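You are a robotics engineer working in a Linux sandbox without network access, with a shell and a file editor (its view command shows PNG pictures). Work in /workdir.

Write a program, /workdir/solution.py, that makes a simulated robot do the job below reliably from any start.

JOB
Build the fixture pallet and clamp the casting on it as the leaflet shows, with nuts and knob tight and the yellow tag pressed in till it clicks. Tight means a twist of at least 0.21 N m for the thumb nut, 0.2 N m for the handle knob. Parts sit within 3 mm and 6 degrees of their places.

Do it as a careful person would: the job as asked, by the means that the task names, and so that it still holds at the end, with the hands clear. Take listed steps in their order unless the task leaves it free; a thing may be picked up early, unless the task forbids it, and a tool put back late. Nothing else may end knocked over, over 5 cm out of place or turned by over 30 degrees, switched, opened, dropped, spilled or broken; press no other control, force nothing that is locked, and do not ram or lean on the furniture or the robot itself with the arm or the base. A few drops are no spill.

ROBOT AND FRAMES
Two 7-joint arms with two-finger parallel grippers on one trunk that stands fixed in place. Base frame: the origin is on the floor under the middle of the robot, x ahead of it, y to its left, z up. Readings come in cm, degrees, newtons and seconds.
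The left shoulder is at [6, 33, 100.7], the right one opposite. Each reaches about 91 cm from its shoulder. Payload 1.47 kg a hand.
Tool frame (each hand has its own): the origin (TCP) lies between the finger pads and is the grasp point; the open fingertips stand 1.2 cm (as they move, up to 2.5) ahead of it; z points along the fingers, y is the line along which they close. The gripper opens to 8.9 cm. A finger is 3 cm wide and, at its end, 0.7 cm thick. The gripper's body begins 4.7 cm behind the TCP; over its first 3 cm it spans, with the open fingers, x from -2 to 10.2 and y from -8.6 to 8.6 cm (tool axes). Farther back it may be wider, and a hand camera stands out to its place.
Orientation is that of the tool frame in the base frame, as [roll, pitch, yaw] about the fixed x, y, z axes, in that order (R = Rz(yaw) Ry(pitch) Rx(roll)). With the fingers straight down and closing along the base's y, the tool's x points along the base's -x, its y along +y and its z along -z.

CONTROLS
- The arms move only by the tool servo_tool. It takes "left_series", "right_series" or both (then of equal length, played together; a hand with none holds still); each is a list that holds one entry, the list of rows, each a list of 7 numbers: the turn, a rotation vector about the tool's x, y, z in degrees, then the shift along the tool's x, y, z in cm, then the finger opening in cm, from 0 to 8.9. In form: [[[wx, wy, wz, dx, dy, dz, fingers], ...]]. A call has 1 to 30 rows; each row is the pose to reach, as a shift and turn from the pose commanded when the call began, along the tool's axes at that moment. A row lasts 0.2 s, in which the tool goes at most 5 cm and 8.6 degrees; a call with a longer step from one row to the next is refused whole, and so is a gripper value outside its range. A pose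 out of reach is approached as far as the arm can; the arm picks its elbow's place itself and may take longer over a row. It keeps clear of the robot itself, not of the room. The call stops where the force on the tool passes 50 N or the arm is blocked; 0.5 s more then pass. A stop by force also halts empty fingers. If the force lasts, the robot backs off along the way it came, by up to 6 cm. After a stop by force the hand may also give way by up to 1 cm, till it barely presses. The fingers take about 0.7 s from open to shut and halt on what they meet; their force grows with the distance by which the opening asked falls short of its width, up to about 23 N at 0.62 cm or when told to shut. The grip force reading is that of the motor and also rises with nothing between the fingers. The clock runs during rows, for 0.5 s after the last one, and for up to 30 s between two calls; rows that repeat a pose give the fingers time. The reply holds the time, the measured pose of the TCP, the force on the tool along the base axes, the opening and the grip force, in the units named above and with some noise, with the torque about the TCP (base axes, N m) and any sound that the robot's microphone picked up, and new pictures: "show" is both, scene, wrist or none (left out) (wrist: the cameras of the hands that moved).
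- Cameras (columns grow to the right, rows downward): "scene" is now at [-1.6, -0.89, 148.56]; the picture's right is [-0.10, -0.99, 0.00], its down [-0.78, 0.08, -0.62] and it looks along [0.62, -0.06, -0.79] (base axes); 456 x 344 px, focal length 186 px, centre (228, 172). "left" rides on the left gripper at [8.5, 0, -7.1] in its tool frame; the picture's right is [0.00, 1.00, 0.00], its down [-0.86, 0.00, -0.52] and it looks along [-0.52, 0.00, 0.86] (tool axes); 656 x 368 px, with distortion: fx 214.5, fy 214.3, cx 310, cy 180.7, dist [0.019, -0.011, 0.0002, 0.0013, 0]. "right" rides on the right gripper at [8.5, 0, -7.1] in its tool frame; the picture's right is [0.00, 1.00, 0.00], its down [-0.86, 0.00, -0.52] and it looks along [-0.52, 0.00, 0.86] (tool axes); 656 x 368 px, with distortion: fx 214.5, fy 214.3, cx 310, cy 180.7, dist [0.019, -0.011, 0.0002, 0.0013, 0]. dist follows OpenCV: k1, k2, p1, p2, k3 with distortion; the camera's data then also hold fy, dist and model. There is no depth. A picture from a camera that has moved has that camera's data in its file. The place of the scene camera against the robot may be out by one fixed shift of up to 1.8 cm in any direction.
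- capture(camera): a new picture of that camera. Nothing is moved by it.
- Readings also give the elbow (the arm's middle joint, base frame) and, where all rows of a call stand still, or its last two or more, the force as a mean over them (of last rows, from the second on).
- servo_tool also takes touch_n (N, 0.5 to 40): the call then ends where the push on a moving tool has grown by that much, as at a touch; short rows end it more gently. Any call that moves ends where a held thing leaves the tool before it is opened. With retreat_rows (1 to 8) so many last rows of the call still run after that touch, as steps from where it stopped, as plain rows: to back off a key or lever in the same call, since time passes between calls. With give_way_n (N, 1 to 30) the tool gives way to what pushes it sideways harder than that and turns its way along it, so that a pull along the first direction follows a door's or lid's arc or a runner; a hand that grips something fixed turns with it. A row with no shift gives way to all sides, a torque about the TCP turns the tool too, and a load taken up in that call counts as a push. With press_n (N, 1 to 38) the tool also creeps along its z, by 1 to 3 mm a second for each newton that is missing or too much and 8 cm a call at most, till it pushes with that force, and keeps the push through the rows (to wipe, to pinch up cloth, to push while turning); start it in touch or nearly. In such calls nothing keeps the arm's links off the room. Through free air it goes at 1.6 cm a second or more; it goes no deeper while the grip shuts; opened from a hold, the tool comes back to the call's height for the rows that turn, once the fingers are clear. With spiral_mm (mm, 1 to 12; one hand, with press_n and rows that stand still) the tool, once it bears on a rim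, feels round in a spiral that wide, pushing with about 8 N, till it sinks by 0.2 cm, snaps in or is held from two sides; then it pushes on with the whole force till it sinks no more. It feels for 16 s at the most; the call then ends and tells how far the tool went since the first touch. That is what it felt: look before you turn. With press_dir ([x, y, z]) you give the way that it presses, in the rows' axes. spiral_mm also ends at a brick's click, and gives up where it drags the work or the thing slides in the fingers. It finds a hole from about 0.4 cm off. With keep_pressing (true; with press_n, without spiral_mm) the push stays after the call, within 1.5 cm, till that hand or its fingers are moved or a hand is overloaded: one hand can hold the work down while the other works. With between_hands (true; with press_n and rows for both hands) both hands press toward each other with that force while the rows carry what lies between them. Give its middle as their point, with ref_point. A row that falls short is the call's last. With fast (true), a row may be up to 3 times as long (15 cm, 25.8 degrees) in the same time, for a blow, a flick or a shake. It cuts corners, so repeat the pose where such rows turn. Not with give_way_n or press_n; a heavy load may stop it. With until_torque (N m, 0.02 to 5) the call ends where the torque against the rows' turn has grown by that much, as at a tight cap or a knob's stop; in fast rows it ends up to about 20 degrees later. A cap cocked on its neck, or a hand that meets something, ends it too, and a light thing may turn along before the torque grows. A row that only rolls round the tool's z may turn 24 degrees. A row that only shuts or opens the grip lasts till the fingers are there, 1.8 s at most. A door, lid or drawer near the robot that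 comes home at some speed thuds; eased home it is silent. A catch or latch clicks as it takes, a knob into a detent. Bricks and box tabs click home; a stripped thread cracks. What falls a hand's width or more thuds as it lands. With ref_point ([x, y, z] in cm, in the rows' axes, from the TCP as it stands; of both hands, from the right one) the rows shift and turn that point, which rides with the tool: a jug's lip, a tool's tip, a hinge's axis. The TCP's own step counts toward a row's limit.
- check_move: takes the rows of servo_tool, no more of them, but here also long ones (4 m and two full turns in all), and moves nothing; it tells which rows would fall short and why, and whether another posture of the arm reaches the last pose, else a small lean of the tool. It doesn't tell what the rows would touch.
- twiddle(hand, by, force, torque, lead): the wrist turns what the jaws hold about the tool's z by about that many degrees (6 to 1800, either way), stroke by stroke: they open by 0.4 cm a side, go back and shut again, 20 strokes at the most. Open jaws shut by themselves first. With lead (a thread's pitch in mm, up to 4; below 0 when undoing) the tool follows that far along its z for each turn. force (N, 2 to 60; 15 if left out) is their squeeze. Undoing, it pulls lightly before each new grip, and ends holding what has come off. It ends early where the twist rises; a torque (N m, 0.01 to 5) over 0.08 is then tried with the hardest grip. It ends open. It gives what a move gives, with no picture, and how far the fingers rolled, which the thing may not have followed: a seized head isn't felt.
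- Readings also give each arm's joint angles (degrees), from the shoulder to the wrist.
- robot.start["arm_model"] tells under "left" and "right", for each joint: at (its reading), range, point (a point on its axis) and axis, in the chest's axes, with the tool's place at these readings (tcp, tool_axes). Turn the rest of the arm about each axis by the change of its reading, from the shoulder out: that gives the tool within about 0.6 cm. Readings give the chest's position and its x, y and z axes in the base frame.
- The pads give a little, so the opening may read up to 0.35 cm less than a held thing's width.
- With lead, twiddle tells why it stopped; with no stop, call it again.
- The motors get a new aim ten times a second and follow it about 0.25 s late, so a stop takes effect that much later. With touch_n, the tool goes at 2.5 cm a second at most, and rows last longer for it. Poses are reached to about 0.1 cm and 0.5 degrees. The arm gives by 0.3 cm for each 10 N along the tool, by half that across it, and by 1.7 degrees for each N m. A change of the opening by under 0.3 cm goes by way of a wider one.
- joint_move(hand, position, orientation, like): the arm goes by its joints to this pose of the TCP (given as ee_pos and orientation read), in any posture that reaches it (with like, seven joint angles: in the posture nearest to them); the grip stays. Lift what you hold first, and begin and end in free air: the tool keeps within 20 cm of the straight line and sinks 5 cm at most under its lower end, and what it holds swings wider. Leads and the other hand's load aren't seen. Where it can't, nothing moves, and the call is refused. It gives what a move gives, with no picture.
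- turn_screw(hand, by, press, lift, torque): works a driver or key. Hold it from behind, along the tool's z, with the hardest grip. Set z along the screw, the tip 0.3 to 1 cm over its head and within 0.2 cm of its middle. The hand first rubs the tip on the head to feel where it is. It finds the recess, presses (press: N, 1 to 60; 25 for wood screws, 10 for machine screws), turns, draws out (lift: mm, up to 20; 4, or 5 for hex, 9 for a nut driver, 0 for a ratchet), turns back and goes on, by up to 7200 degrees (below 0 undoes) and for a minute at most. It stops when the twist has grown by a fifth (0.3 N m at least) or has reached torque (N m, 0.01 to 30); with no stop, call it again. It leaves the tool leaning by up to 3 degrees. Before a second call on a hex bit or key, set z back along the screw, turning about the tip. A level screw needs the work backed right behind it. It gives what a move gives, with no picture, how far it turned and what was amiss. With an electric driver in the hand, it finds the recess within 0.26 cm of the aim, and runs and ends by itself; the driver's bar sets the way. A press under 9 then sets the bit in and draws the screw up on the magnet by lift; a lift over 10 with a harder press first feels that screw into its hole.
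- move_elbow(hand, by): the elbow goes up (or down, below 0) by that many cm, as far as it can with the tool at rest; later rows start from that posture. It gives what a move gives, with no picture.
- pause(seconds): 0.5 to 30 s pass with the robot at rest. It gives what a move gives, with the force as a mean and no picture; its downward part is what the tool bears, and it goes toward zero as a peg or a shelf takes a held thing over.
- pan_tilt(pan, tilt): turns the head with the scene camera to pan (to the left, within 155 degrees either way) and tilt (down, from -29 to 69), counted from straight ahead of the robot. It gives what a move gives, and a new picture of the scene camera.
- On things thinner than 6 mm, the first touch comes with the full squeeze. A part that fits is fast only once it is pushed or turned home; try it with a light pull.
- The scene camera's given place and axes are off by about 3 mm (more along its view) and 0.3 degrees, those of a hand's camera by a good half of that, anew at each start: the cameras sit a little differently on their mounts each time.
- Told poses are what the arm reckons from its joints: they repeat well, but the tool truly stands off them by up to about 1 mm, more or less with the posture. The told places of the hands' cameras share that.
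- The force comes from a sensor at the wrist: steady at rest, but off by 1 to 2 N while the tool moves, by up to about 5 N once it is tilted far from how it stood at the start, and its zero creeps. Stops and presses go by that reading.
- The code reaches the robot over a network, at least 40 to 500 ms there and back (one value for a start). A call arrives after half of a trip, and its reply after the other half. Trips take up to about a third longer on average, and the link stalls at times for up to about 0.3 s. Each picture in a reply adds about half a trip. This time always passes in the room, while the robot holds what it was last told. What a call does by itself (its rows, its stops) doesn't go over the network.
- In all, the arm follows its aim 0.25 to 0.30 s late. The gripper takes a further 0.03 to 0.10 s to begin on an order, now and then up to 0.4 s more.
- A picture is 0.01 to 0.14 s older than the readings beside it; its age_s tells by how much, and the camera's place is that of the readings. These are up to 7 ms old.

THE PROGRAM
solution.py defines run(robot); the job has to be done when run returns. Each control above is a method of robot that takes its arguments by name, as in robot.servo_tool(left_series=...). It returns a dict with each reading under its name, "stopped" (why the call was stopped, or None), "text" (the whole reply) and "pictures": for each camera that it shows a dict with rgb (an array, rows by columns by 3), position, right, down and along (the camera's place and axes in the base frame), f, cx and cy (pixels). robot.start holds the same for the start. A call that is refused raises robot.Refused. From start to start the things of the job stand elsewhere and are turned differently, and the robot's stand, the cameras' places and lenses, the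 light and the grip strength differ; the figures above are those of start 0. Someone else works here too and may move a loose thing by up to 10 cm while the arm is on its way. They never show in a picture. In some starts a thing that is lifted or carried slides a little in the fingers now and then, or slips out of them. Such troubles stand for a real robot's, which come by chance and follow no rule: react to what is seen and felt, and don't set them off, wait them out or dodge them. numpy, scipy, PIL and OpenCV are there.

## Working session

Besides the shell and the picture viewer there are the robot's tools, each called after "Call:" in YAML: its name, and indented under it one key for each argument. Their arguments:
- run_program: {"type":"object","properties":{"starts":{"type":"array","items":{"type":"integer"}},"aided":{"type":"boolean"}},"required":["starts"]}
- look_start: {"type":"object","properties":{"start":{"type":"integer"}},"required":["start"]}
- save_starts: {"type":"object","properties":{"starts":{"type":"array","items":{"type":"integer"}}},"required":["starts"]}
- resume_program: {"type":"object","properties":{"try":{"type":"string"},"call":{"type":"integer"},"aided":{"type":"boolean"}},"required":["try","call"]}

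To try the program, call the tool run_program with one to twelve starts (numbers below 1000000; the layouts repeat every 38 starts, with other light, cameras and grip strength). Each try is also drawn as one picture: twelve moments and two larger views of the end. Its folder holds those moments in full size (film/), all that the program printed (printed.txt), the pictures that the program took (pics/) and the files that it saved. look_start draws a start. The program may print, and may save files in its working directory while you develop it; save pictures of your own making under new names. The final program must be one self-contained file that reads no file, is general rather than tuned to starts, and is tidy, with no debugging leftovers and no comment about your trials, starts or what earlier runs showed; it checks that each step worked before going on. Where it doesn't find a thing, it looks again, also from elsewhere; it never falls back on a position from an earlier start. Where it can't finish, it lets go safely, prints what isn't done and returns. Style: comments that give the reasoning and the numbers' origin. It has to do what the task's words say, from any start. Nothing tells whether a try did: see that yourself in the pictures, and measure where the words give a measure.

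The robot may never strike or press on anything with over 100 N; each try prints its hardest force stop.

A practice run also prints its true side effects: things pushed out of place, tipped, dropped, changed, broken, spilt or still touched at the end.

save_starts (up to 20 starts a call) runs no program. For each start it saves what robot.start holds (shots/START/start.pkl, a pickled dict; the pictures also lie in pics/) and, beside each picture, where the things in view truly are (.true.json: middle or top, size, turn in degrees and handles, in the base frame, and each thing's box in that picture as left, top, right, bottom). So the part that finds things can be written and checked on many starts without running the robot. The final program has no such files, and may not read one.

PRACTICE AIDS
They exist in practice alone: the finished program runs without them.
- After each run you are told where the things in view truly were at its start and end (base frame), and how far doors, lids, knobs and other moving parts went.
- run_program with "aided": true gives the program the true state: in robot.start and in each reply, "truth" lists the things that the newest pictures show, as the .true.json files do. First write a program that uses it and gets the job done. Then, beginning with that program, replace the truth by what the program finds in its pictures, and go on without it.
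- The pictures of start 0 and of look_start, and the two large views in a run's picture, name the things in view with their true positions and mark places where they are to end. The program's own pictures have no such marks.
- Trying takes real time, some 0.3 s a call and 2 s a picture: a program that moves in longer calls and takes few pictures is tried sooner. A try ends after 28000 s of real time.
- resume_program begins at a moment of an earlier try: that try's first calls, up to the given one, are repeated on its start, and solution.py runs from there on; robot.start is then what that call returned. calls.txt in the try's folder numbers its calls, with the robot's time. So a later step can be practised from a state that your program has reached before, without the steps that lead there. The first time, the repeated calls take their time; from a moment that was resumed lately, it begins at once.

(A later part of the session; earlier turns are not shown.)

```bash
cd /workdir && ls -la . src dev runs 2>/dev/null | head -100 && wc -l src/*
```

```text
.:
total 136
drwxr-xr-x  8 agent agent   4096 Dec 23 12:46 .
drwxr-xr-x 22 root  root    4096 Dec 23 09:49 ..
drwxr-xr-x  2 agent agent   4096 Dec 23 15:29 dev
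drwxr-xr-x  2 agent agent   4096 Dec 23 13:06 pics
drwxr-xr-x 33 agent agent   4096 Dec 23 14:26 runs
drwxr-xr-x 42 agent agent   4096 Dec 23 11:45 shots
-rw-r--r--  1 agent agent 105526 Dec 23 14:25 solution.py
drwxr-xr-x  2 agent agent   4096 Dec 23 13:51 src
drwxr-xr-x  3 agent agent   4096 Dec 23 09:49 start0

dev:
total 152
drwxr-xr-x 2 agent agent 4096 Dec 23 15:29 .
drwxr-xr-x 8 agent agent 4096 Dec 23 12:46 ..
-rw-r--r-- 1 agent agent 1903 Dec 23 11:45 base0.py
-rw-r--r-- 1 agent agent 3756 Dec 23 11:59 base1.py
-rw-r--r-- 1 agent agent  971 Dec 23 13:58 build.py
-rwxr-xr-x 1 agent agent  365 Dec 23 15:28 c.sh
-rw-r--r-- 1 agent agent  338 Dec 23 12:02 cal14.pkl
-rw-r--r-- 1 agent agent 1670 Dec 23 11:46 cam.py
-rw-r--r-- 1 agent agent 4641 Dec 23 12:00 core.py
-rw-r--r-- 1 agent agent 1173 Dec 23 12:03 exp.py
-rw-r--r-- 1 agent agent 5618 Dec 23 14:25 footer.py
-rw-r--r-- 1 agent agent 4962 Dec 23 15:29 lib.py
-rw-r--r-- 1 agent agent 1493 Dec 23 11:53 m1.py
-rw-r--r-- 1 agent agent 2865 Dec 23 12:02 m2.py
-rw-r--r-- 1 agent agent 1418 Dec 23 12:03 m3.py
-rw-r--r-- 1 agent agent 1153 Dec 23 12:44 m4.py
-rw-r--r-- 1 agent agent  535 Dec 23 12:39 mos.py
-rwxr-xr-x 1 agent agent  426 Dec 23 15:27 n.sh
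-rw-r--r-- 1 agent agent 1315 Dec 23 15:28 s.py
-rw-r--r-- 1 agent agent  577 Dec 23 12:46 t1.py
-rw-r--r-- 1 agent agent 1119 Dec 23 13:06 t10.py
-rw-r--r-- 1 agent agent  200 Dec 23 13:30 t11.py
-rw-r--r-- 1 agent agent 1968 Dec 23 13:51 t12.py
-rw-r--r-- 1 agent agent  665 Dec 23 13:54 t13.py
-rw-r--r-- 1 agent agent  687 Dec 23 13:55 t14.py
-rw-r--r-- 1 agent agent  714 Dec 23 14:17 t15.py
-rw-r--r-- 1 agent agent  482 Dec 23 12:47 t2.py
-rw-r--r-- 1 agent agent 1047 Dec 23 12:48 t3.py
-rw-r--r-- 1 agent agent 2277 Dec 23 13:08 t4.py
-rw-r--r-- 1 agent agent  446 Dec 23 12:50 t5.py
-rw-r--r-- 1 agent agent 1179 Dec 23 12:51 t6.py
-rw-r--r-- 1 agent agent  634 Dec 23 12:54 t7.py
-rw-r--r-- 1 agent agent 1501 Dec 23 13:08 t8.py
-rw-r--r-- 1 agent agent  700 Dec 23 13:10 t9.py
-rw-r--r-- 1 agent agent  368 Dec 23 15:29 v.py

runs:
total 132
drwxr-xr-x 33 agent agent 4096 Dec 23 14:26 .
drwxr-xr-x  8 agent agent 4096 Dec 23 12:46 ..
drwxr-xr-x  3 agent agent 4096 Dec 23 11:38 002_start1
drwxr-xr-x  4 agent agent 4096 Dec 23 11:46 004_start0
drwxr-xr-x  4 agent agent 4096 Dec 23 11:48 005_start14
drwxr-xr-x  4 agent agent 4096 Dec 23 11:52 006_start14
drwxr-xr-x  4 agent agent 4096 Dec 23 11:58 007_start14
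drwxr-xr-x  4 agent agent 4096 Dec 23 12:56 008_start0
drwxr-xr-x  4 agent agent 4096 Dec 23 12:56 008_start23
drwxr-xr-x  4 agent agent 4096 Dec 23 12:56 008_start32
drwxr-xr-x  4 agent agent 4096 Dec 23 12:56 008_start5
drwxr-xr-x  4 agent agent 4096 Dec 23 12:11 009_start14
drwxr-xr-x  4 agent agent 4096 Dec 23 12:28 010_start14
drwxr-xr-x  4 agent agent 4096 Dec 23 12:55 011_start1
drwxr-xr-x  4 agent agent 4096 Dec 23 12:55 011_start11
drwxr-xr-x  4 agent agent 4096 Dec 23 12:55 011_start12
drwxr-xr-x  4 agent agent 4096 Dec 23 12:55 011_start21
drwxr-xr-x  4 agent agent 4096 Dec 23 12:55 011_start22
drwxr-xr-x  4 agent agent 4096 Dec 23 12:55 011_start24
drwxr-xr-x  4 agent agent 4096 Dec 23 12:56 011_start3
drwxr-xr-x  4 agent agent 4096 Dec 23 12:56 011_start33
drwxr-xr-x  4 agent agent 4096 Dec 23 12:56 011_start4
drwxr-xr-x  4 agent agent 4096 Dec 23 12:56 011_start6
drwxr-xr-x  4 agent agent 4096 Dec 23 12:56 011_start8
drwxr-xr-x  4 agent agent 4096 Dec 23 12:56 011_start9
drwxr-xr-x  4 agent agent 4096 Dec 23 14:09 012_start12
drwxr-xr-x  4 agent agent 4096 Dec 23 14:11 012_start23
drwxr-xr-x  4 agent agent 4096 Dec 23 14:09 012_start4
drwxr-xr-x  4 agent agent 4096 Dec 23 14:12 012_start8
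drwxr-xr-x  4 agent agent 4096 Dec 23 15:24 013_start12
drwxr-xr-x  4 agent agent 4096 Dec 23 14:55 013_start23
drwxr-xr-x  4 agent agent 4096 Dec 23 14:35 013_start4
drwxr-xr-x  4 agent agent 4096 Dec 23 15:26 013_start8

src:
total 124
drwxr-xr-x 2 agent agent  4096 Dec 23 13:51 .
drwxr-xr-x 8 agent agent  4096 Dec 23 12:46 ..
-rw-r--r-- 1 agent agent  3865 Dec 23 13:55 1_base.py
-rw-r--r-- 1 agent agent  8258 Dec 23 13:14 2_shapes.py
-rw-r--r-- 1 agent agent 10625 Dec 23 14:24 3_vision.py
-rw-r--r-- 1 agent agent  4403 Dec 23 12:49 4_world.py
-rw-r--r-- 1 agent agent 18732 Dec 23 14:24 5_find.py
-rw-r--r-- 1 agent agent 10167 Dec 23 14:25 6_arm.py
-rw-r--r-- 1 agent agent 13962 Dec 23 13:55 7_plan.py
-rw-r--r-- 1 agent agent 29871 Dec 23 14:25 8_job.py
  112 src/1_base.py
  128 src/2_shapes.py
  206 src/3_vision.py
   84 src/4_world.py
  333 src/5_find.py
  192 src/6_arm.py
  232 src/7_plan.py
  544 src/8_job.py
 1831 total
```

```bash
cd /workdir && cat src/1_base.py src/2_*.py
```

```text
"""Builds the fixture pallet and clamps the casting on it, in the leaflet's order.

Lengths are in cm, angles in degrees and forces in N. A pose is a 4 x 4 matrix in the base frame.
"""
import functools
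import itertools

import cv2
import numpy as np
from scipy.optimize import least_squares
from scipy.spatial.transform import Rotation, Slerp

# ---------------------------------------------------------------- geometry

X, Y, Z = np.eye(3)
TABLE = 74.0                        # height of the table top
CAMERA = np.array([8.5, 0, -7.1])   # a hand's camera in its tool frame
RANDOM = np.random.default_rng(0)


def unit(v):
    return v / (np.linalg.norm(v, axis=-1, keepdims=True) + 1e-9)


def turn(vector):
    """The rotation matrix (or matrices) for a rotation vector in degrees."""
    return Rotation.from_rotvec(vector, degrees=True).as_matrix()


def turn_of(matrix):
    return Rotation.from_matrix(matrix).as_rotvec(degrees=True)


def pose(place=(0, 0, 0), axes=np.eye(3)):
    """One pose, or a stack of them if places or axes are stacked."""
    place, axes = np.asarray(place, float), np.asarray(axes, float)
    T = np.zeros(np.broadcast_shapes(place.shape[:-1], axes.shape[:-2]) + (4, 4))
    T[..., :3, :3], T[..., :3, 3], T[..., 3, 3] = axes, place, 1
    return T


def spin(axis, degrees):
    """A pose that only turns."""
    return pose(axes=turn(np.multiply.outer(degrees, axis)))


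def inverse(T):
    return np.linalg.inv(T)


def apply(T, points):
    return np.asarray(points) @ np.swapaxes(T[..., :3, :3], -1, -2) + T[..., None, :3, 3]


def angle(a, b):
    return np.degrees(np.arccos(np.clip(np.sum(unit(a) * unit(b), -1), -1, 1)))


def bearing(v):
    return np.degrees(np.arctan2(v[..., 1], v[..., 0]))


def wrap(degrees, period=360):
    return (degrees + period / 2) % period - period / 2


def align(a, b):
    """The shortest rotation vector that takes direction a to b."""
    return unit(np.cross(a, b)) * angle(a, b)[..., None]


def grid(*axes):
    return np.stack(np.meshgrid(*axes, indexing='ij'), -1).reshape(-1, len(axes))


def span(low, high, step):
    return np.linspace(low, high, int(np.ceil((high - low) / step)) + 1)


def box_points(low, high, step):
    """Points on the faces of a box."""
    points = grid(*[span(a, b, step) for a, b in zip(low, high)])
    return points[(np.isclose(points, low) | np.isclose(points, high)).any(1)]


def circle(radius, z, count, x=0, y=0):
    a = np.arange(count) * 2 * np.pi / count
    return np.c_[x + radius * np.cos(a), y + radius * np.sin(a), np.full(count, z)]


def fingertip(opening):
    """How far the fingertips stand ahead of the TCP: they swing on links 5.5 long, from 2.5 to 1.2."""
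    return np.sqrt(5.5 ** 2 - ((opening - 1.7) / 2) ** 2) - 3.0


def gripper_boxes(opening):
    """The hand as boxes (low corner, high corner) in the tool frame, as the other hand's camera shows it."""
    g, t = opening / 2, fingertip(opening)
    finger = [((-1.2, g, t - 0.5), (1.2, g + 0.7, t)),              # the pad's end has cut corners
              ((-1.6, g, t - 1.1), (1.6, g + 0.7, t - 0.4)),
              ((-1.6, g, t - 4.4), (1.6, g + 1.25, t - 1.1)),
              ((-1.7, g, t - 5.6), (1.7, g + 2.7, t - 4.0)),        # knuckle and links
              ((-1.9, min(g, 1.5), -7.0), (1.9, g + 4.3, t - 5.6))]
    mirrored = [((a[0], -b[1], a[2]), (b[0], -a[1], b[2])) for a, b in finger]
    body = [((-2.3, -5.2, -7.7), (2.3, 5.2, -4.7)),
            ((-3.7, -5.2, -15.0), (3.7, 5.2, -7.7)),
            ((-6.0, -2.5, -15.0), (-3.7, 2.5, -8.4)),               # connector
            ((3.7, -2.5, -14.0), (6.8, 2.5, -9.2)),                 # bracket
            ((6.8, -2.4, -12.3), (11.2, 2.4, -6.5)),                # camera
            ((-4.6, -4.6, -30.0), (4.6, 4.6, -15.0))]               # wrist
    return np.array(finger + mirrored + body)


# ---------------------------------------------------------------- the parts

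class Shape:
    """A part's model, about the middle of its bounding box, with z as its axis.

    solids: cylinders (radius, bottom, top) and boxes ((half x, half y), bottom, top).
    rims: circles (radius, z) or (radius, z, x, y) that show as edges.
    inside: points that show the part's colour from any side.
    ball: (radius, z) of a sphere on the axis.  lines: straight edges other than those of the boxes.
    """

    def __init__(self, name, colour, solids, rims, inside, round=True, ball=None, lines=(), step=0.3):
        self.name, self.colour, self.solids, self.round, self.ball = name, colour, solids, round, ball
        self.inside = np.array(inside, float)
        lines, surface = list(lines), []
        for size, low, high in solids:
            if np.ndim(size):
                corners = grid((-size[0], size[0]), (-size[1], size[1]), (low, high))
                lines += [(a, b) for a, b in itertools.combinations(corners, 2) if (a != b).sum() == 1]
                surface.append(box_points(corners[0], corners[-1], 0.8))
            else:
                # Seen from +x, as facing() arranges, a cylinder's sides lie at +-y.
                lines += [((0, y, low), (0, y, high)) for y in (-size, size) if round]
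                surface += [circle(size, z, int(6 + 7 * size)) for z in span(low, high, 0.8)]
                surface += [circle(r, high, int(1 + 7 * r)) for r in np.arange(0, size, 0.9)]
        if ball:
            surface += [circle(ball[0] * np.cos(a), ball[1] + ball[0] * np.sin(a), 10) for a in (0, np.pi / 4, np.pi / 2)]
        self.surface = np.vstack(surface)
        self.radius = np.linalg.norm(self.surface, axis=1).max()
        self.low, self.high = self.surface[:, 2].min(), self.surface[:, 2].max()

        def ring(radius, middle, axes=np.eye(3)):
            points = circle(radius, 0, max(10, int(2 * np.pi * radius / step)))
            return np.c_[points @ axes.T + middle, np.cross(Z, points) @ axes.T * 2 * np.pi / len(points)]

        # Each row of an outline is a point and the short step along the edge that it stands for.
        edges = [ring(radius, (*(middle or (0, 0)), z)) for radius, z, *middle in rims]
        for a, b in np.array(lines, float):
            n = int(np.ceil(np.linalg.norm(b - a) / step))
            edges.append([(*(a + (b - a) * (i + 0.5) / n), *((b - a) / n)) for i in range(n)])
        edges, outlines = np.vstack(edges), []
        for up, about in grid(np.arange(-90, 91, 6), [0] if round else np.arange(15, 360, 30)):
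            towards = turn(Z * about) @ turn(Y * (90 - up))
            rows = np.vstack([edges, ring(ball[0], Z * ball[1], towards)]) if ball else edges
            rays = unit(20 * towards[:, 2] - rows[:, :3]) * np.geomspace(0.15, 6, 14)[:, None, None]
            outlines.append(rows[~self.holds(rows[:, :3] + rays, -0.07).any(0)])
        self.outlines = np.zeros((len(outlines), max(map(len, outlines)), 6), np.float32)
        for padded, rows in zip(self.outlines, outlines):
            padded[:len(rows)] = rows

    def holds(self, points, margin=0):
        """Which points, given in the part's frame, lie inside it."""
        x, y, z = np.moveaxis(points, -1, 0)
        radius = np.hypot(x, y)
        within = [(z > low - margin) & (z < high + margin) &
                  ((abs(x) < size[0] + margin) & (abs(y) < size[1] + margin) if np.ndim(size) else radius < size + margin)
                  for size, low, high in self.solids]
        return np.any(within + ([np.hypot(radius, z - self.ball[1]) < self.ball[0] + margin] if self.ball else []), 0)

    def facing(self, poses, eye):
        """The poses, with round parts turned to face the eye, and which of the outlines shows from there."""
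        local = np.einsum('nij,ni->nj', poses[:, :3, :3], eye - poses[:, :3, 3])
        up = np.round((180 - angle(local, Z)) / 6).astype(int)
        if not self.round:
            return poses, 12 * up + (bearing(local) // 30).astype(int) % 12
        (c, s), turned = unit(local[:, :2] + 1e-6).T[..., None], poses.copy()
        turned[..., 0], turned[..., 1] = c * poses[..., 0] + s * poses[..., 1], c * poses[..., 1] - s * poses[..., 0]
        return turned, up


def rings(radius, *heights):
    return np.vstack([circle(radius, z, 6) for z in heights])


# Colours by log red/green, log blue/green and log brightness against the table. The bounds are wide,
# since cast and exposure differ from picture to picture.
COLOURS = {
    'red': lambda r, b, v: ramp(r, 0.5, 0.8) * ramp(b, -0.5, -0.35),
    'orange': lambda r, b, v: ramp(r, 0.3, 0.5) * ramp(-b, 0.15, 0.3),
    'yellow': lambda r, b, v: ramp(-b, 0.35, 0.7) * ramp(-r, -0.45, -0.3),
    'brass': lambda r, b, v: ramp(-b, 0.15, 0.35) * ramp(b, -1.15, -0.8) * ramp(-r, -0.45, -0.3),
    'olive': lambda r, b, v: ramp(-b, 0.02, 0.09) * ramp(-v, -0.15, 0.05) * ramp(b, -0.45, -0.3),
    'blue': lambda r, b, v: ramp(b - r, 0.3, 0.55),
    'dark': lambda r, b, v: ramp(-v, 0.35, 0.7),
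    'steel': lambda r, b, v: ramp(r - b, -0.9, -0.6) * ramp(b - r, -0.6, -0.35) * ramp(v, -1.2, -0.85),
    'light': lambda r, b, v: ramp(-abs(b - r), -0.45, -0.25) * ramp(v, -0.6, -0.3),
}
BRIGHT = ('red', 'orange', 'yellow', 'brass')

# Sizes as measured with the hand cameras and the finger gap.
POST = Shape('rest post', 'steel', [(1.05, -2.2, 3.3), (0.58, -3.3, -2.2)],
             [(1.0, 3.28), (1.12, -2.15), (0.55, -3.3)], rings(0.4, -1.2, 0.6, 2.4, 3.2))
TAG = Shape('tag', 'yellow', [(1.2, -0.25, 0.85), (0.8, -0.85, -0.25)], [(1.15, 0.83), (1.17, -0.25), (0.78, -0.85)],
            np.vstack([rings(0.7, 0.4), rings(0.1, 0.7)]), step=0.2)
DATUM = Shape('datum ball', 'dark', [(0.9, -1.6, -0.1), (0.56, -2.7, -1.6), (0.3, -0.1, 1.0)],
              [(0.88, -0.1), (0.88, -1.6), (0.55, -2.68)], rings(0.45, -1.5, -0.9), ball=(0.87, 1.82), step=0.2)
PILLAR = Shape('centre pillar', 'red', [(1.78, -2.3, 2.3)],
               [(r, z) for r in (1.77, 0.46) for z in (-2.28, 2.28)], rings(1.3, -1.8, 0, 1.8))
SPIGOT = Shape('locating spigot', 'light', [(3.95, -1.45, -0.3), (3.5, -0.3, 0.2), (1.7, 0.2, 1.45)],
               [(3.95, -1.45), (3.93, -0.32), (3.5, 0.2), (1.7, 0.2), (1.62, 1.42), (0.37, 1.42), (0.4, -1.45)],
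               rings(2.6, 0), step=0.45)
NUT = Shape('thumb nut', 'brass', [(1.38, -0.2, 0.8), (0.82, -0.8, -0.2)],
            [(1.35, 0.72), (1.35, -0.17), (0.8, -0.78), (0.43, 0.76), (0.43, -0.78)],
            np.vstack([rings(1.05, 0.05, 0.55), rings(0.55, -0.55)]), step=0.22)
BLOCK = Shape('handle block', 'olive', [((4.7, 2.4), -1.1, 1.1)],
              [(0.48, z, x, 0) for x in (-3.2, 0, 3.2) for z in (-1.08, 1.08)],
              grid((-4, -1.6, 1.6, 4), (-1.6, 1.6), [0.5]), round=False, step=0.45)
KNOB = Shape('handle knob', 'steel', [(1.35, -0.2, 1.15), (1.0, 1.15, 1.55), (0.92, -1.55, -0.2)],
             [(1.0, 1.52), (1.33, 1.13), (1.32, -0.18), (0.92, -1.55)], rings(0.6, 1.0), step=0.22)
SLEEVE = Shape('clamp sleeve', 'steel', [(0.9, -4.45, 4.45)],
               [(r, z) for r in (0.89, 0.44) for z in (-4.43, 4.43)], rings(0.4, -3, 0, 2.5))
LUGS = circle(10.3, 1.7, 10)
CASTING = Shape('casting', 'light', [(9.4, -1.7, -1.2)],
                [(10.0, 1.7), (9.1, 1.7), (4.0, -0.8), (4.72, -0.8)] + [(0.28, 1.7, x, y) for x, y, _ in LUGS],
                rings(6.5, -1), round=False, step=0.6)
FINGER = Shape('clamp finger', 'orange', [((2.4, 0.9), -0.5, 0.5)], [(0.45, z, -1.1, 0) for z in (-0.5, 0.5)],
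               grid((-2.0, 0, 1, 2.0), (-0.5, 0.5), [0]), round=False, step=0.22)
WASHER = Shape('clamp washer', 'steel', [(1.15, -0.25, 0.25)],
               [(r, z) for r in (1.14, 0.48) for z in (-0.25, 0.25)], rings(0.8, 0), step=0.2)

RACK_HOLES = np.array([[12, 10.5], [4.5, 10.5], [4.5, 3.5], [4.5, -3.5], [4.5, -10.5], [-3, -10.5]])
RACK_PINS = grid((-11.5, 12), (-3.5, -10.5))
RACK = Shape('rack', 'blue', [((15.5, 13.5), -0.8, 0.8)], [(0.72, 0.8, x, y) for x, y in RACK_HOLES],
             grid(span(-14, 14, 4), span(-12, 12, 4), [0.8]), round=False, step=1.0)
LEAFLET = Shape('leaflet', 'light', [((15.4, 21), -0.05, 0.05)], [],
                grid((-14.5, -4.8, 13), span(-20.5, 20.5, 4), [0]), round=False, step=1.5)
```

```bash
cd /workdir && cat src/3_vision.py src/4_world.py
```

```text
# ---------------------------------------------------------------- pictures

def ramp(value, low, high):
    return np.clip((value - low) / (high - low), 0, 1)


def blur(image, sigma):
    return cv2.GaussianBlur(image, (0, 0), sigma)


def sample(image, u, v):
    return cv2.remap(image, u.astype(np.float32), v.astype(np.float32), cv2.INTER_LINEAR)


def edge_field(image):
    """Edge strength and direction as a vector at twice the angle, so that dark-on-light equals light-on-dark.

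    It is divided by the contrast nearby: faint steel on the grey table then counts like orange on blue.
    """
    dx, dy = (cv2.Scharr(image, -1, *d, scale=1 / 32) for d in ((1, 0), (0, 1)))
    xx, xy, yy = ((a * b).sum(2) for a, b in ((dx, dx), (dx, dy), (dy, dy)))
    contrast = blur(xx + yy, 2.5) + 3 * np.median((xx + yy)[::4, ::4]) + 0.5
    return np.dstack([xx - yy, 2 * xy]) / (2 * contrast[..., None])


class View:
    """One picture, freed of distortion, with its camera's pose and the maps that shapes are matched against."""

    def __init__(self, picture, mount=None, opening=None):
        self.K = np.array([[picture['f'], 0, picture['cx']], [0, picture.get('fy', picture['f']), picture['cy']],
                           [0, 0, 1.]])
        size = picture['rgb'].shape[1::-1]
        maps = cv2.initUndistortRectifyMap(self.K, np.array(picture.get('dist', [0] * 5), float), None, self.K,
                                           size, cv2.CV_32FC1)
        self.rgb = cv2.remap(np.asarray(picture['rgb']), *maps, cv2.INTER_CUBIC, borderMode=cv2.BORDER_REPLICATE)
        self.told = pose(picture['position'], np.transpose([picture['right'], picture['down'], picture['along']]))
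        self.mount = np.eye(4) if mount is None else mount
        free = np.zeros(size[::-1], np.uint8)
        free[3:-3, 3:-3] = 1
        if opening is not None:
            free[-24:] = 0          # the gripper's body
            self.hide_fingers(free, opening)
        self.free = self.open = free      # free of the gripper; and also of tall things in the way

    @property
    def pose(self):
        return self.told @ self.mount

    @property
    def eye(self):
        return self.pose[:3, 3]

    def hide_fingers(self, free, opening):
        axes = np.array([[0, 1, 0], [-0.857, 0, -0.515], [-0.515, 0, 0.857]])   # the camera in the tool frame
        for low, high in gripper_boxes(opening)[:10]:
            q = (grid(*zip(low, high)) - CAMERA) @ axes.T @ self.K.T
            cv2.fillConvexPoly(free, cv2.convexHull(np.round(q[:, :2] / q[:, 2:]).astype(np.int32)), 0)
        free[:] = cv2.erode(free, np.ones((7, 7), np.uint8))

    def project(self, points, T=None):
        """Column, row and depth of points given in the base frame, or in the frames T."""
        M = (self.K @ inverse(self.pose)[:3] @ (np.eye(4) if T is None else T)).astype(np.float32)
        q = M[..., :3] @ np.swapaxes(np.asarray(points, np.float32), -1, -2) + M[..., 3:]
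        depth = np.maximum(q[..., 2, :], 0.1)
        return q[..., 0, :] / depth, q[..., 1, :] / depth, depth

    def sees(self, points):
        u, v, depth = self.project(np.reshape(points, (-1, 3)))
        rows, columns = self.free.shape
        return (depth > 3) & (self.open[np.clip(v, 0, rows - 1).astype(int), np.clip(u, 0, columns - 1).astype(int)] > 0)

    def hide(self, bodies):
        self.open = self.free.copy()
        for points in bodies:
            u, v, depth = self.project(points)
            if depth.min() > 2:
                outline = cv2.convexHull(np.c_[u, v].astype(np.int32))
                cv2.fillConvexPoly(self.open, outline, 0)
                cv2.polylines(self.open, [outline], True, 0, 5)

    def from_above(self, middle, half, scale):
        """Grey picture of a level square round middle; rows run along x and columns along y."""
        a = np.arange(-int(half * scale), int(half * scale) + 1) / scale
        u, v, _ = self.project(grid(a, a, [0]) + middle)
        return sample(self.rgb, u.reshape(len(a), -1), v.reshape(len(a), -1)).astype(np.float32).mean(2)

    # Each map takes up to 3 MB, so only about as many are kept as one search of the table's 18 pictures needs.

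    @functools.lru_cache(60)
    def edges(self, softness, coloured):
        """The edges and whether a pixel is free. For coloured parts edges of hue count too: they know neither shadow nor glare."""
        if softness:
            gain = np.float32([np.hypot(1, softness / 1.1)] * 2 + [1])      # makes up for what the blur takes
            return blur(self.edges(0, coloured), softness) * gain
        field = edge_field(blur(self.rgb.astype(np.float32), 0.7))
        if coloured:
            field = 0.7 * field + 0.4 * edge_field(blur(self.balanced()[..., :2] * 150, 0.7))
        return np.dstack([field * self.free[..., None], self.free]).astype(np.float32)

    @functools.lru_cache(20)
    def balanced(self):
        """Log red/green, log blue/green and log brightness, each against the grey of the surroundings."""
        r, g, b = cv2.split(np.log(blur(self.rgb.astype(np.float32), 0.7) + 8))
        planes = np.dstack([r - g, b - g, np.maximum(r, np.maximum(g, b))])
        some = planes[::4, ::4][self.free[::4, ::4] > 0]
        grey = some[(np.abs(some[:, 0] - some[:, 1]) < 0.4) & (some[:, 2] > 4.5)]
        return planes - (np.median(grey, 0) if len(grey) > 200 else np.float32([0, 0, 5.1]))

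    @functools.lru_cache(20)
    def colour(self, name):
        """How well each pixel fits a colour, 0 to 1, paired with whether it is free of the gripper."""
        return np.dstack([COLOURS[name](*cv2.split(self.balanced())) * self.free, self.free]).astype(np.float32)

    @functools.lru_cache(20)
    def redness(self):
        return np.dstack([blur(self.balanced()[..., 0], 1.0), self.free]).astype(np.float32)

    def busy(self):
        """The density of edges round each pixel."""
        return blur(np.linalg.norm(self.edges(1.5, False)[..., :2], axis=2) ** 2, 6)

    def around(self, name):
        """The share of a colour and the density of edges round each pixel, and whether it is free."""
        return np.dstack([blur(self.colour(name)[..., 0], 3), self.busy, self.free]).astype(np.float32)


def match(shape, poses, views, softness=0, thin=1):
    """For each pose: how well the shape's outline lies on edges, how well its colour fits, and the pixels of outline seen."""
    sums = np.zeros((4, len(poses)))
    for view in views:
        shown = np.flatnonzero(view.sees(poses[:, :3, 3])) if len(poses) > 500 else np.arange(len(poses))
        for chunk in np.array_split(shown, len(shown) // 1000 + 1) if len(shown) else []:
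            T, which = shape.facing(poses[chunk], view.eye)
            edges = shape.outlines[which, ::thin]
            u, v, depth = view.project(edges[..., :3], T)
            du, dv, _ = view.project(edges[..., :3] + edges[..., 3:], T)
            du, dv = du - u, dv - v
            length = np.hypot(du, dv) + 1e-6
            found = sample(view.edges(softness, shape.colour in BRIGHT), u, v)
            weight = length * thin * (depth > 3)
            along = (found[..., 0] * (dv * dv - du * du) - found[..., 1] * 2 * du * dv) / length ** 2
            sums[:2, chunk] += (weight * along).sum(1), (weight * found[..., 2]).sum(1)
            u, v, depth = view.project(shape.inside, T)
            sums[2:, chunk] += (sample(view.colour(shape.colour), u, v) / depth[..., None]).sum(1).T
    # The added 30 pixels of outline keep a scrap at the picture's border from scoring high.
    return sums[0] / (sums[1] + 30), sums[2] / (sums[3] + 1e-6), sums[1]


def warmth(shape, poses, views):
    """How clearly a lying steel bar stands out on both sides.

    Its outline drowns in its own shadow and glare, but it mirrors the room and so is some 3 % redder than the table.
    """
    radius, low, high = shape.solids[0]
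    points = grid([0], np.array([-1.6, -0.45, 0.45, 1.6]) * radius, np.linspace(low + 0.3, high - 0.3, 6))
    sums = np.zeros((2, len(poses)))
    for view in views:
        shown = np.flatnonzero(view.sees(poses[:, :3, 3]))
        for chunk in np.array_split(shown, len(shown) // 5000 + 1) if len(shown) else []:
            u, v, depth = view.project(points, shape.facing(poses[chunk], view.eye)[0])
            red, free = np.moveaxis(sample(view.redness(), u, v).reshape(-1, 4, 6, 2), -1, 0)
            sides = np.clip((red[:, 1:3].mean(1, keepdims=True) - red[:, ::3]) / 0.025, -0.5, 1)
            weight = free.min(1) / depth.mean(1, keepdims=True)
            sums[:, chunk] += (weight * (sides.mean(1) + sides.min(1)) / 2).sum(1), weight.sum(1)
    return sums[0] / (sums[1] + 0.05)


def merit(shape, poses, views, softness=0, thin=1, held=False):
    """About 0.5 to 0.9 for a part that is really there, and up to 0.35 for chance."""
    edge, colour, _ = match(shape, poses, views, softness, thin)
    score = edge + 0.6 * (np.minimum(colour, 0.85) - 0.85)
    if shape in (POST, SLEEVE) and abs(poses[0, 2, 2]) < 0.6 and not held:
        score += 0.5 * (warmth(shape, poses, views) - 0.35)
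    return score


def fit(shape, start, views, reach, axes=np.eye(3), rounds=7, cost=None, held=False):
    """The best pose near start, by cross-entropy search, and its merit.

    reach holds the spreads of shift and turn along the given axes; a zero keeps that freedom fixed.
    cost gives a penalty for poses that are unlikely.
    """
    reach = np.array(reach, float)
    loose = np.flatnonzero(reach)
    mean, spread = np.zeros(len(loose)), np.diag(reach[loose] ** 2)
    pixel = min(np.linalg.norm(v.eye - start[:3, 3]) / v.K[0, 0] for v in views)
    lever = np.array([1, 1, 1] + [np.radians(shape.radius) * 0.6] * 3)[loose] / pixel

    def moved(steps):
        full = np.zeros((len(steps), 6))
        full[:, loose] = steps
        return pose(start[:3, 3] + full[:, :3] @ axes.T, turn(full[:, 3:] @ axes.T) @ start[:3, :3])

    for left in range(rounds, 0, -1):
        pixels = np.sqrt(np.mean(np.diag(spread) * lever ** 2))
        softness = 0 if left < 3 or pixels < 1.5 else 1.5 if pixels < 4 else 3
        steps = RANDOM.multivariate_normal(mean, spread, 30 * len(loose))
        poses = moved(steps)
        score = merit(shape, poses, views, softness, 2 if softness else 1, held) - (cost(poses) if cost else 0)
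        best = steps[np.argsort(-score)[:4 * len(loose)]]
        mean, spread = best.mean(0), 0.15 * spread + np.cov(best.T, bias=True)
    best = moved([mean])
    return best[0], merit(shape, best, views, held=held)[0] - (cost(best)[0] if cost else 0)


# ---------------------------------------------------------------- the pallet

PLATE = 77.2        # height of the pallet's top
# The bushes in the pallet's frame (x away from the robot), with the radii of their bright rings.
BUSHES = np.array([[7.4, 4.0, 0], [7.4, -4.0, 0], [-7.4, 4.0, 0], [-7.4, -4.0, 0], [10.6, -6.6, 0], [-10.4, 6.2, 0]])
BUSH_RINGS = [(0.62, 1.03)] * 5 + [(0.85, 1.25)]


def peak(score):
    """Where a map is highest, to a fraction of a cell, counted from its middle; None if on its border."""
    i, j = np.unravel_index(score.argmax(), score.shape)
    if not (0 < i < score.shape[0] - 1 and 0 < j < score.shape[1] - 1):
        return None
    shift = [0.5 * (a - c) / (a - 2 * b + c - 1e-9) for a, b, c in (score[i - 1:i + 2, j], score[i, j - 1:j + 2])]
    return np.array([i, j]) + shift - (np.array(score.shape) - 1) / 2


def rough_pallet(scene):
    """The pallet within about 3 cm, as the dark plate with its tongue in the head's picture."""
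    middle = np.array([60, 5, PLATE])
    template = np.ones((82, 47), np.float32)        # 2 cells a cm, centred on the plate
    template[16:66, 6:41] = template[5:16, 14:33] = 0
    score = cv2.matchTemplate(np.log(scene.from_above(middle, 48, 2) + 10), template[:72], cv2.TM_CCOEFF_NORMED)
    found = peak(score)
    if found is None or score.max() < 0.5:
        return None
    return pose(middle + np.r_[found / 2 + (2.5, 0), 0])


def sight_bushes(view, pallet, slack):
    """The pixels of the bushes that show whole within slack of where they are expected."""
    sightings = []
    for k, place in enumerate(apply(pallet, BUSHES)):
        if view.sees(place + circle(1.6, 0, 6)).all() and angle(view.eye - place, Z) < 58:
            inner, outer = BUSH_RINGS[k]
            a = np.arange(-int(12 * outer + 5), int(12 * outer + 5) + 1) / 12
            radius = np.hypot(*np.meshgrid(a, a))
            template = blur(((radius > inner) & (radius < outer)).astype(np.float32), 1.2)
            score = cv2.matchTemplate(view.from_above(place, outer + 0.45 + slack, 12), template, cv2.TM_CCOEFF_NORMED)
            found = peak(score)
            if found is not None and score.max() > 0.8:
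                u, v, _ = view.project([place + np.r_[found / 12, 0]])
                sightings.append((k, u[0], v[0]))
    return sightings


def small(step):
    """A pose from a shift and a turn."""
    return pose(step[:3], turn(step[3:6]))


def calibrate(views, pallet):
    """Finds the pallet and how each camera truly sits on its hand, from the bushes seen at many turns of the wrists.

    views maps each hand to its views, which get the corrected mounts. Returns the pallet, what each arm's own
    error adds to its place, and the number of sightings by the worse camera.
    """
    def unpack(v):
        return pose(pallet[:3, 3] + v[:3], turn(Z * v[3]) @ pallet[:3, :3]), v[4:16].reshape(2, 6), v[16:].reshape(2, 3)

    def misses(v):
        place, mounts, errors = unpack(v)
        # The cameras are off by about 0.2 cm and 0.2 degrees, the arms by up to 0.1 cm, a sighting by 0.3 pixels.
        rows = [v[4:16] / 0.2, v[16:] / 0.06, [(place[2, 3] - PLATE) / 0.03]]
        for side, mount, error in zip(views, mounts, errors):
            for view, sightings in seen[side]:
                view.mount = small(mount)
                u, w, _ = view.project(apply(place, BUSHES[sightings[:, 0].astype(int)]) + error)
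                rows += [(u - sightings[:, 1]) / 0.3, (w - sightings[:, 2]) / 0.3]
        return np.concatenate(rows)

    # Bushes lie 3.7 cm apart at the least, so first try starts that are near enough not to mix them up.
    starts = [pose(np.r_[shift, 0]) @ pallet for shift in grid((-3, -1.5, 0, 1.5, 3), (-1.5, 0, 1.5))]
    pallet = max(starts, key=lambda T: sum(len(sight_bushes(v, T, 1.1)) for side in views for v in views[side]))
    for slack in (1.3, 0.4):
        seen = {side: [(v, np.array(s)) for v in views[side] if (s := sight_bushes(v, pallet, slack))] for side in views}
        result = least_squares(lambda v: misses(v - 10), np.full(22, 10.), loss='soft_l1', diff_step=1e-3)
        pallet, mounts, errors = unpack(result.x - 10)
        for side, mount in zip(views, mounts):
            for view in views[side]:
                view.mount = small(mount)
    return pallet, dict(zip(views, errors)), min(sum(len(s) for _, s in seen[side]) for side in views)
```

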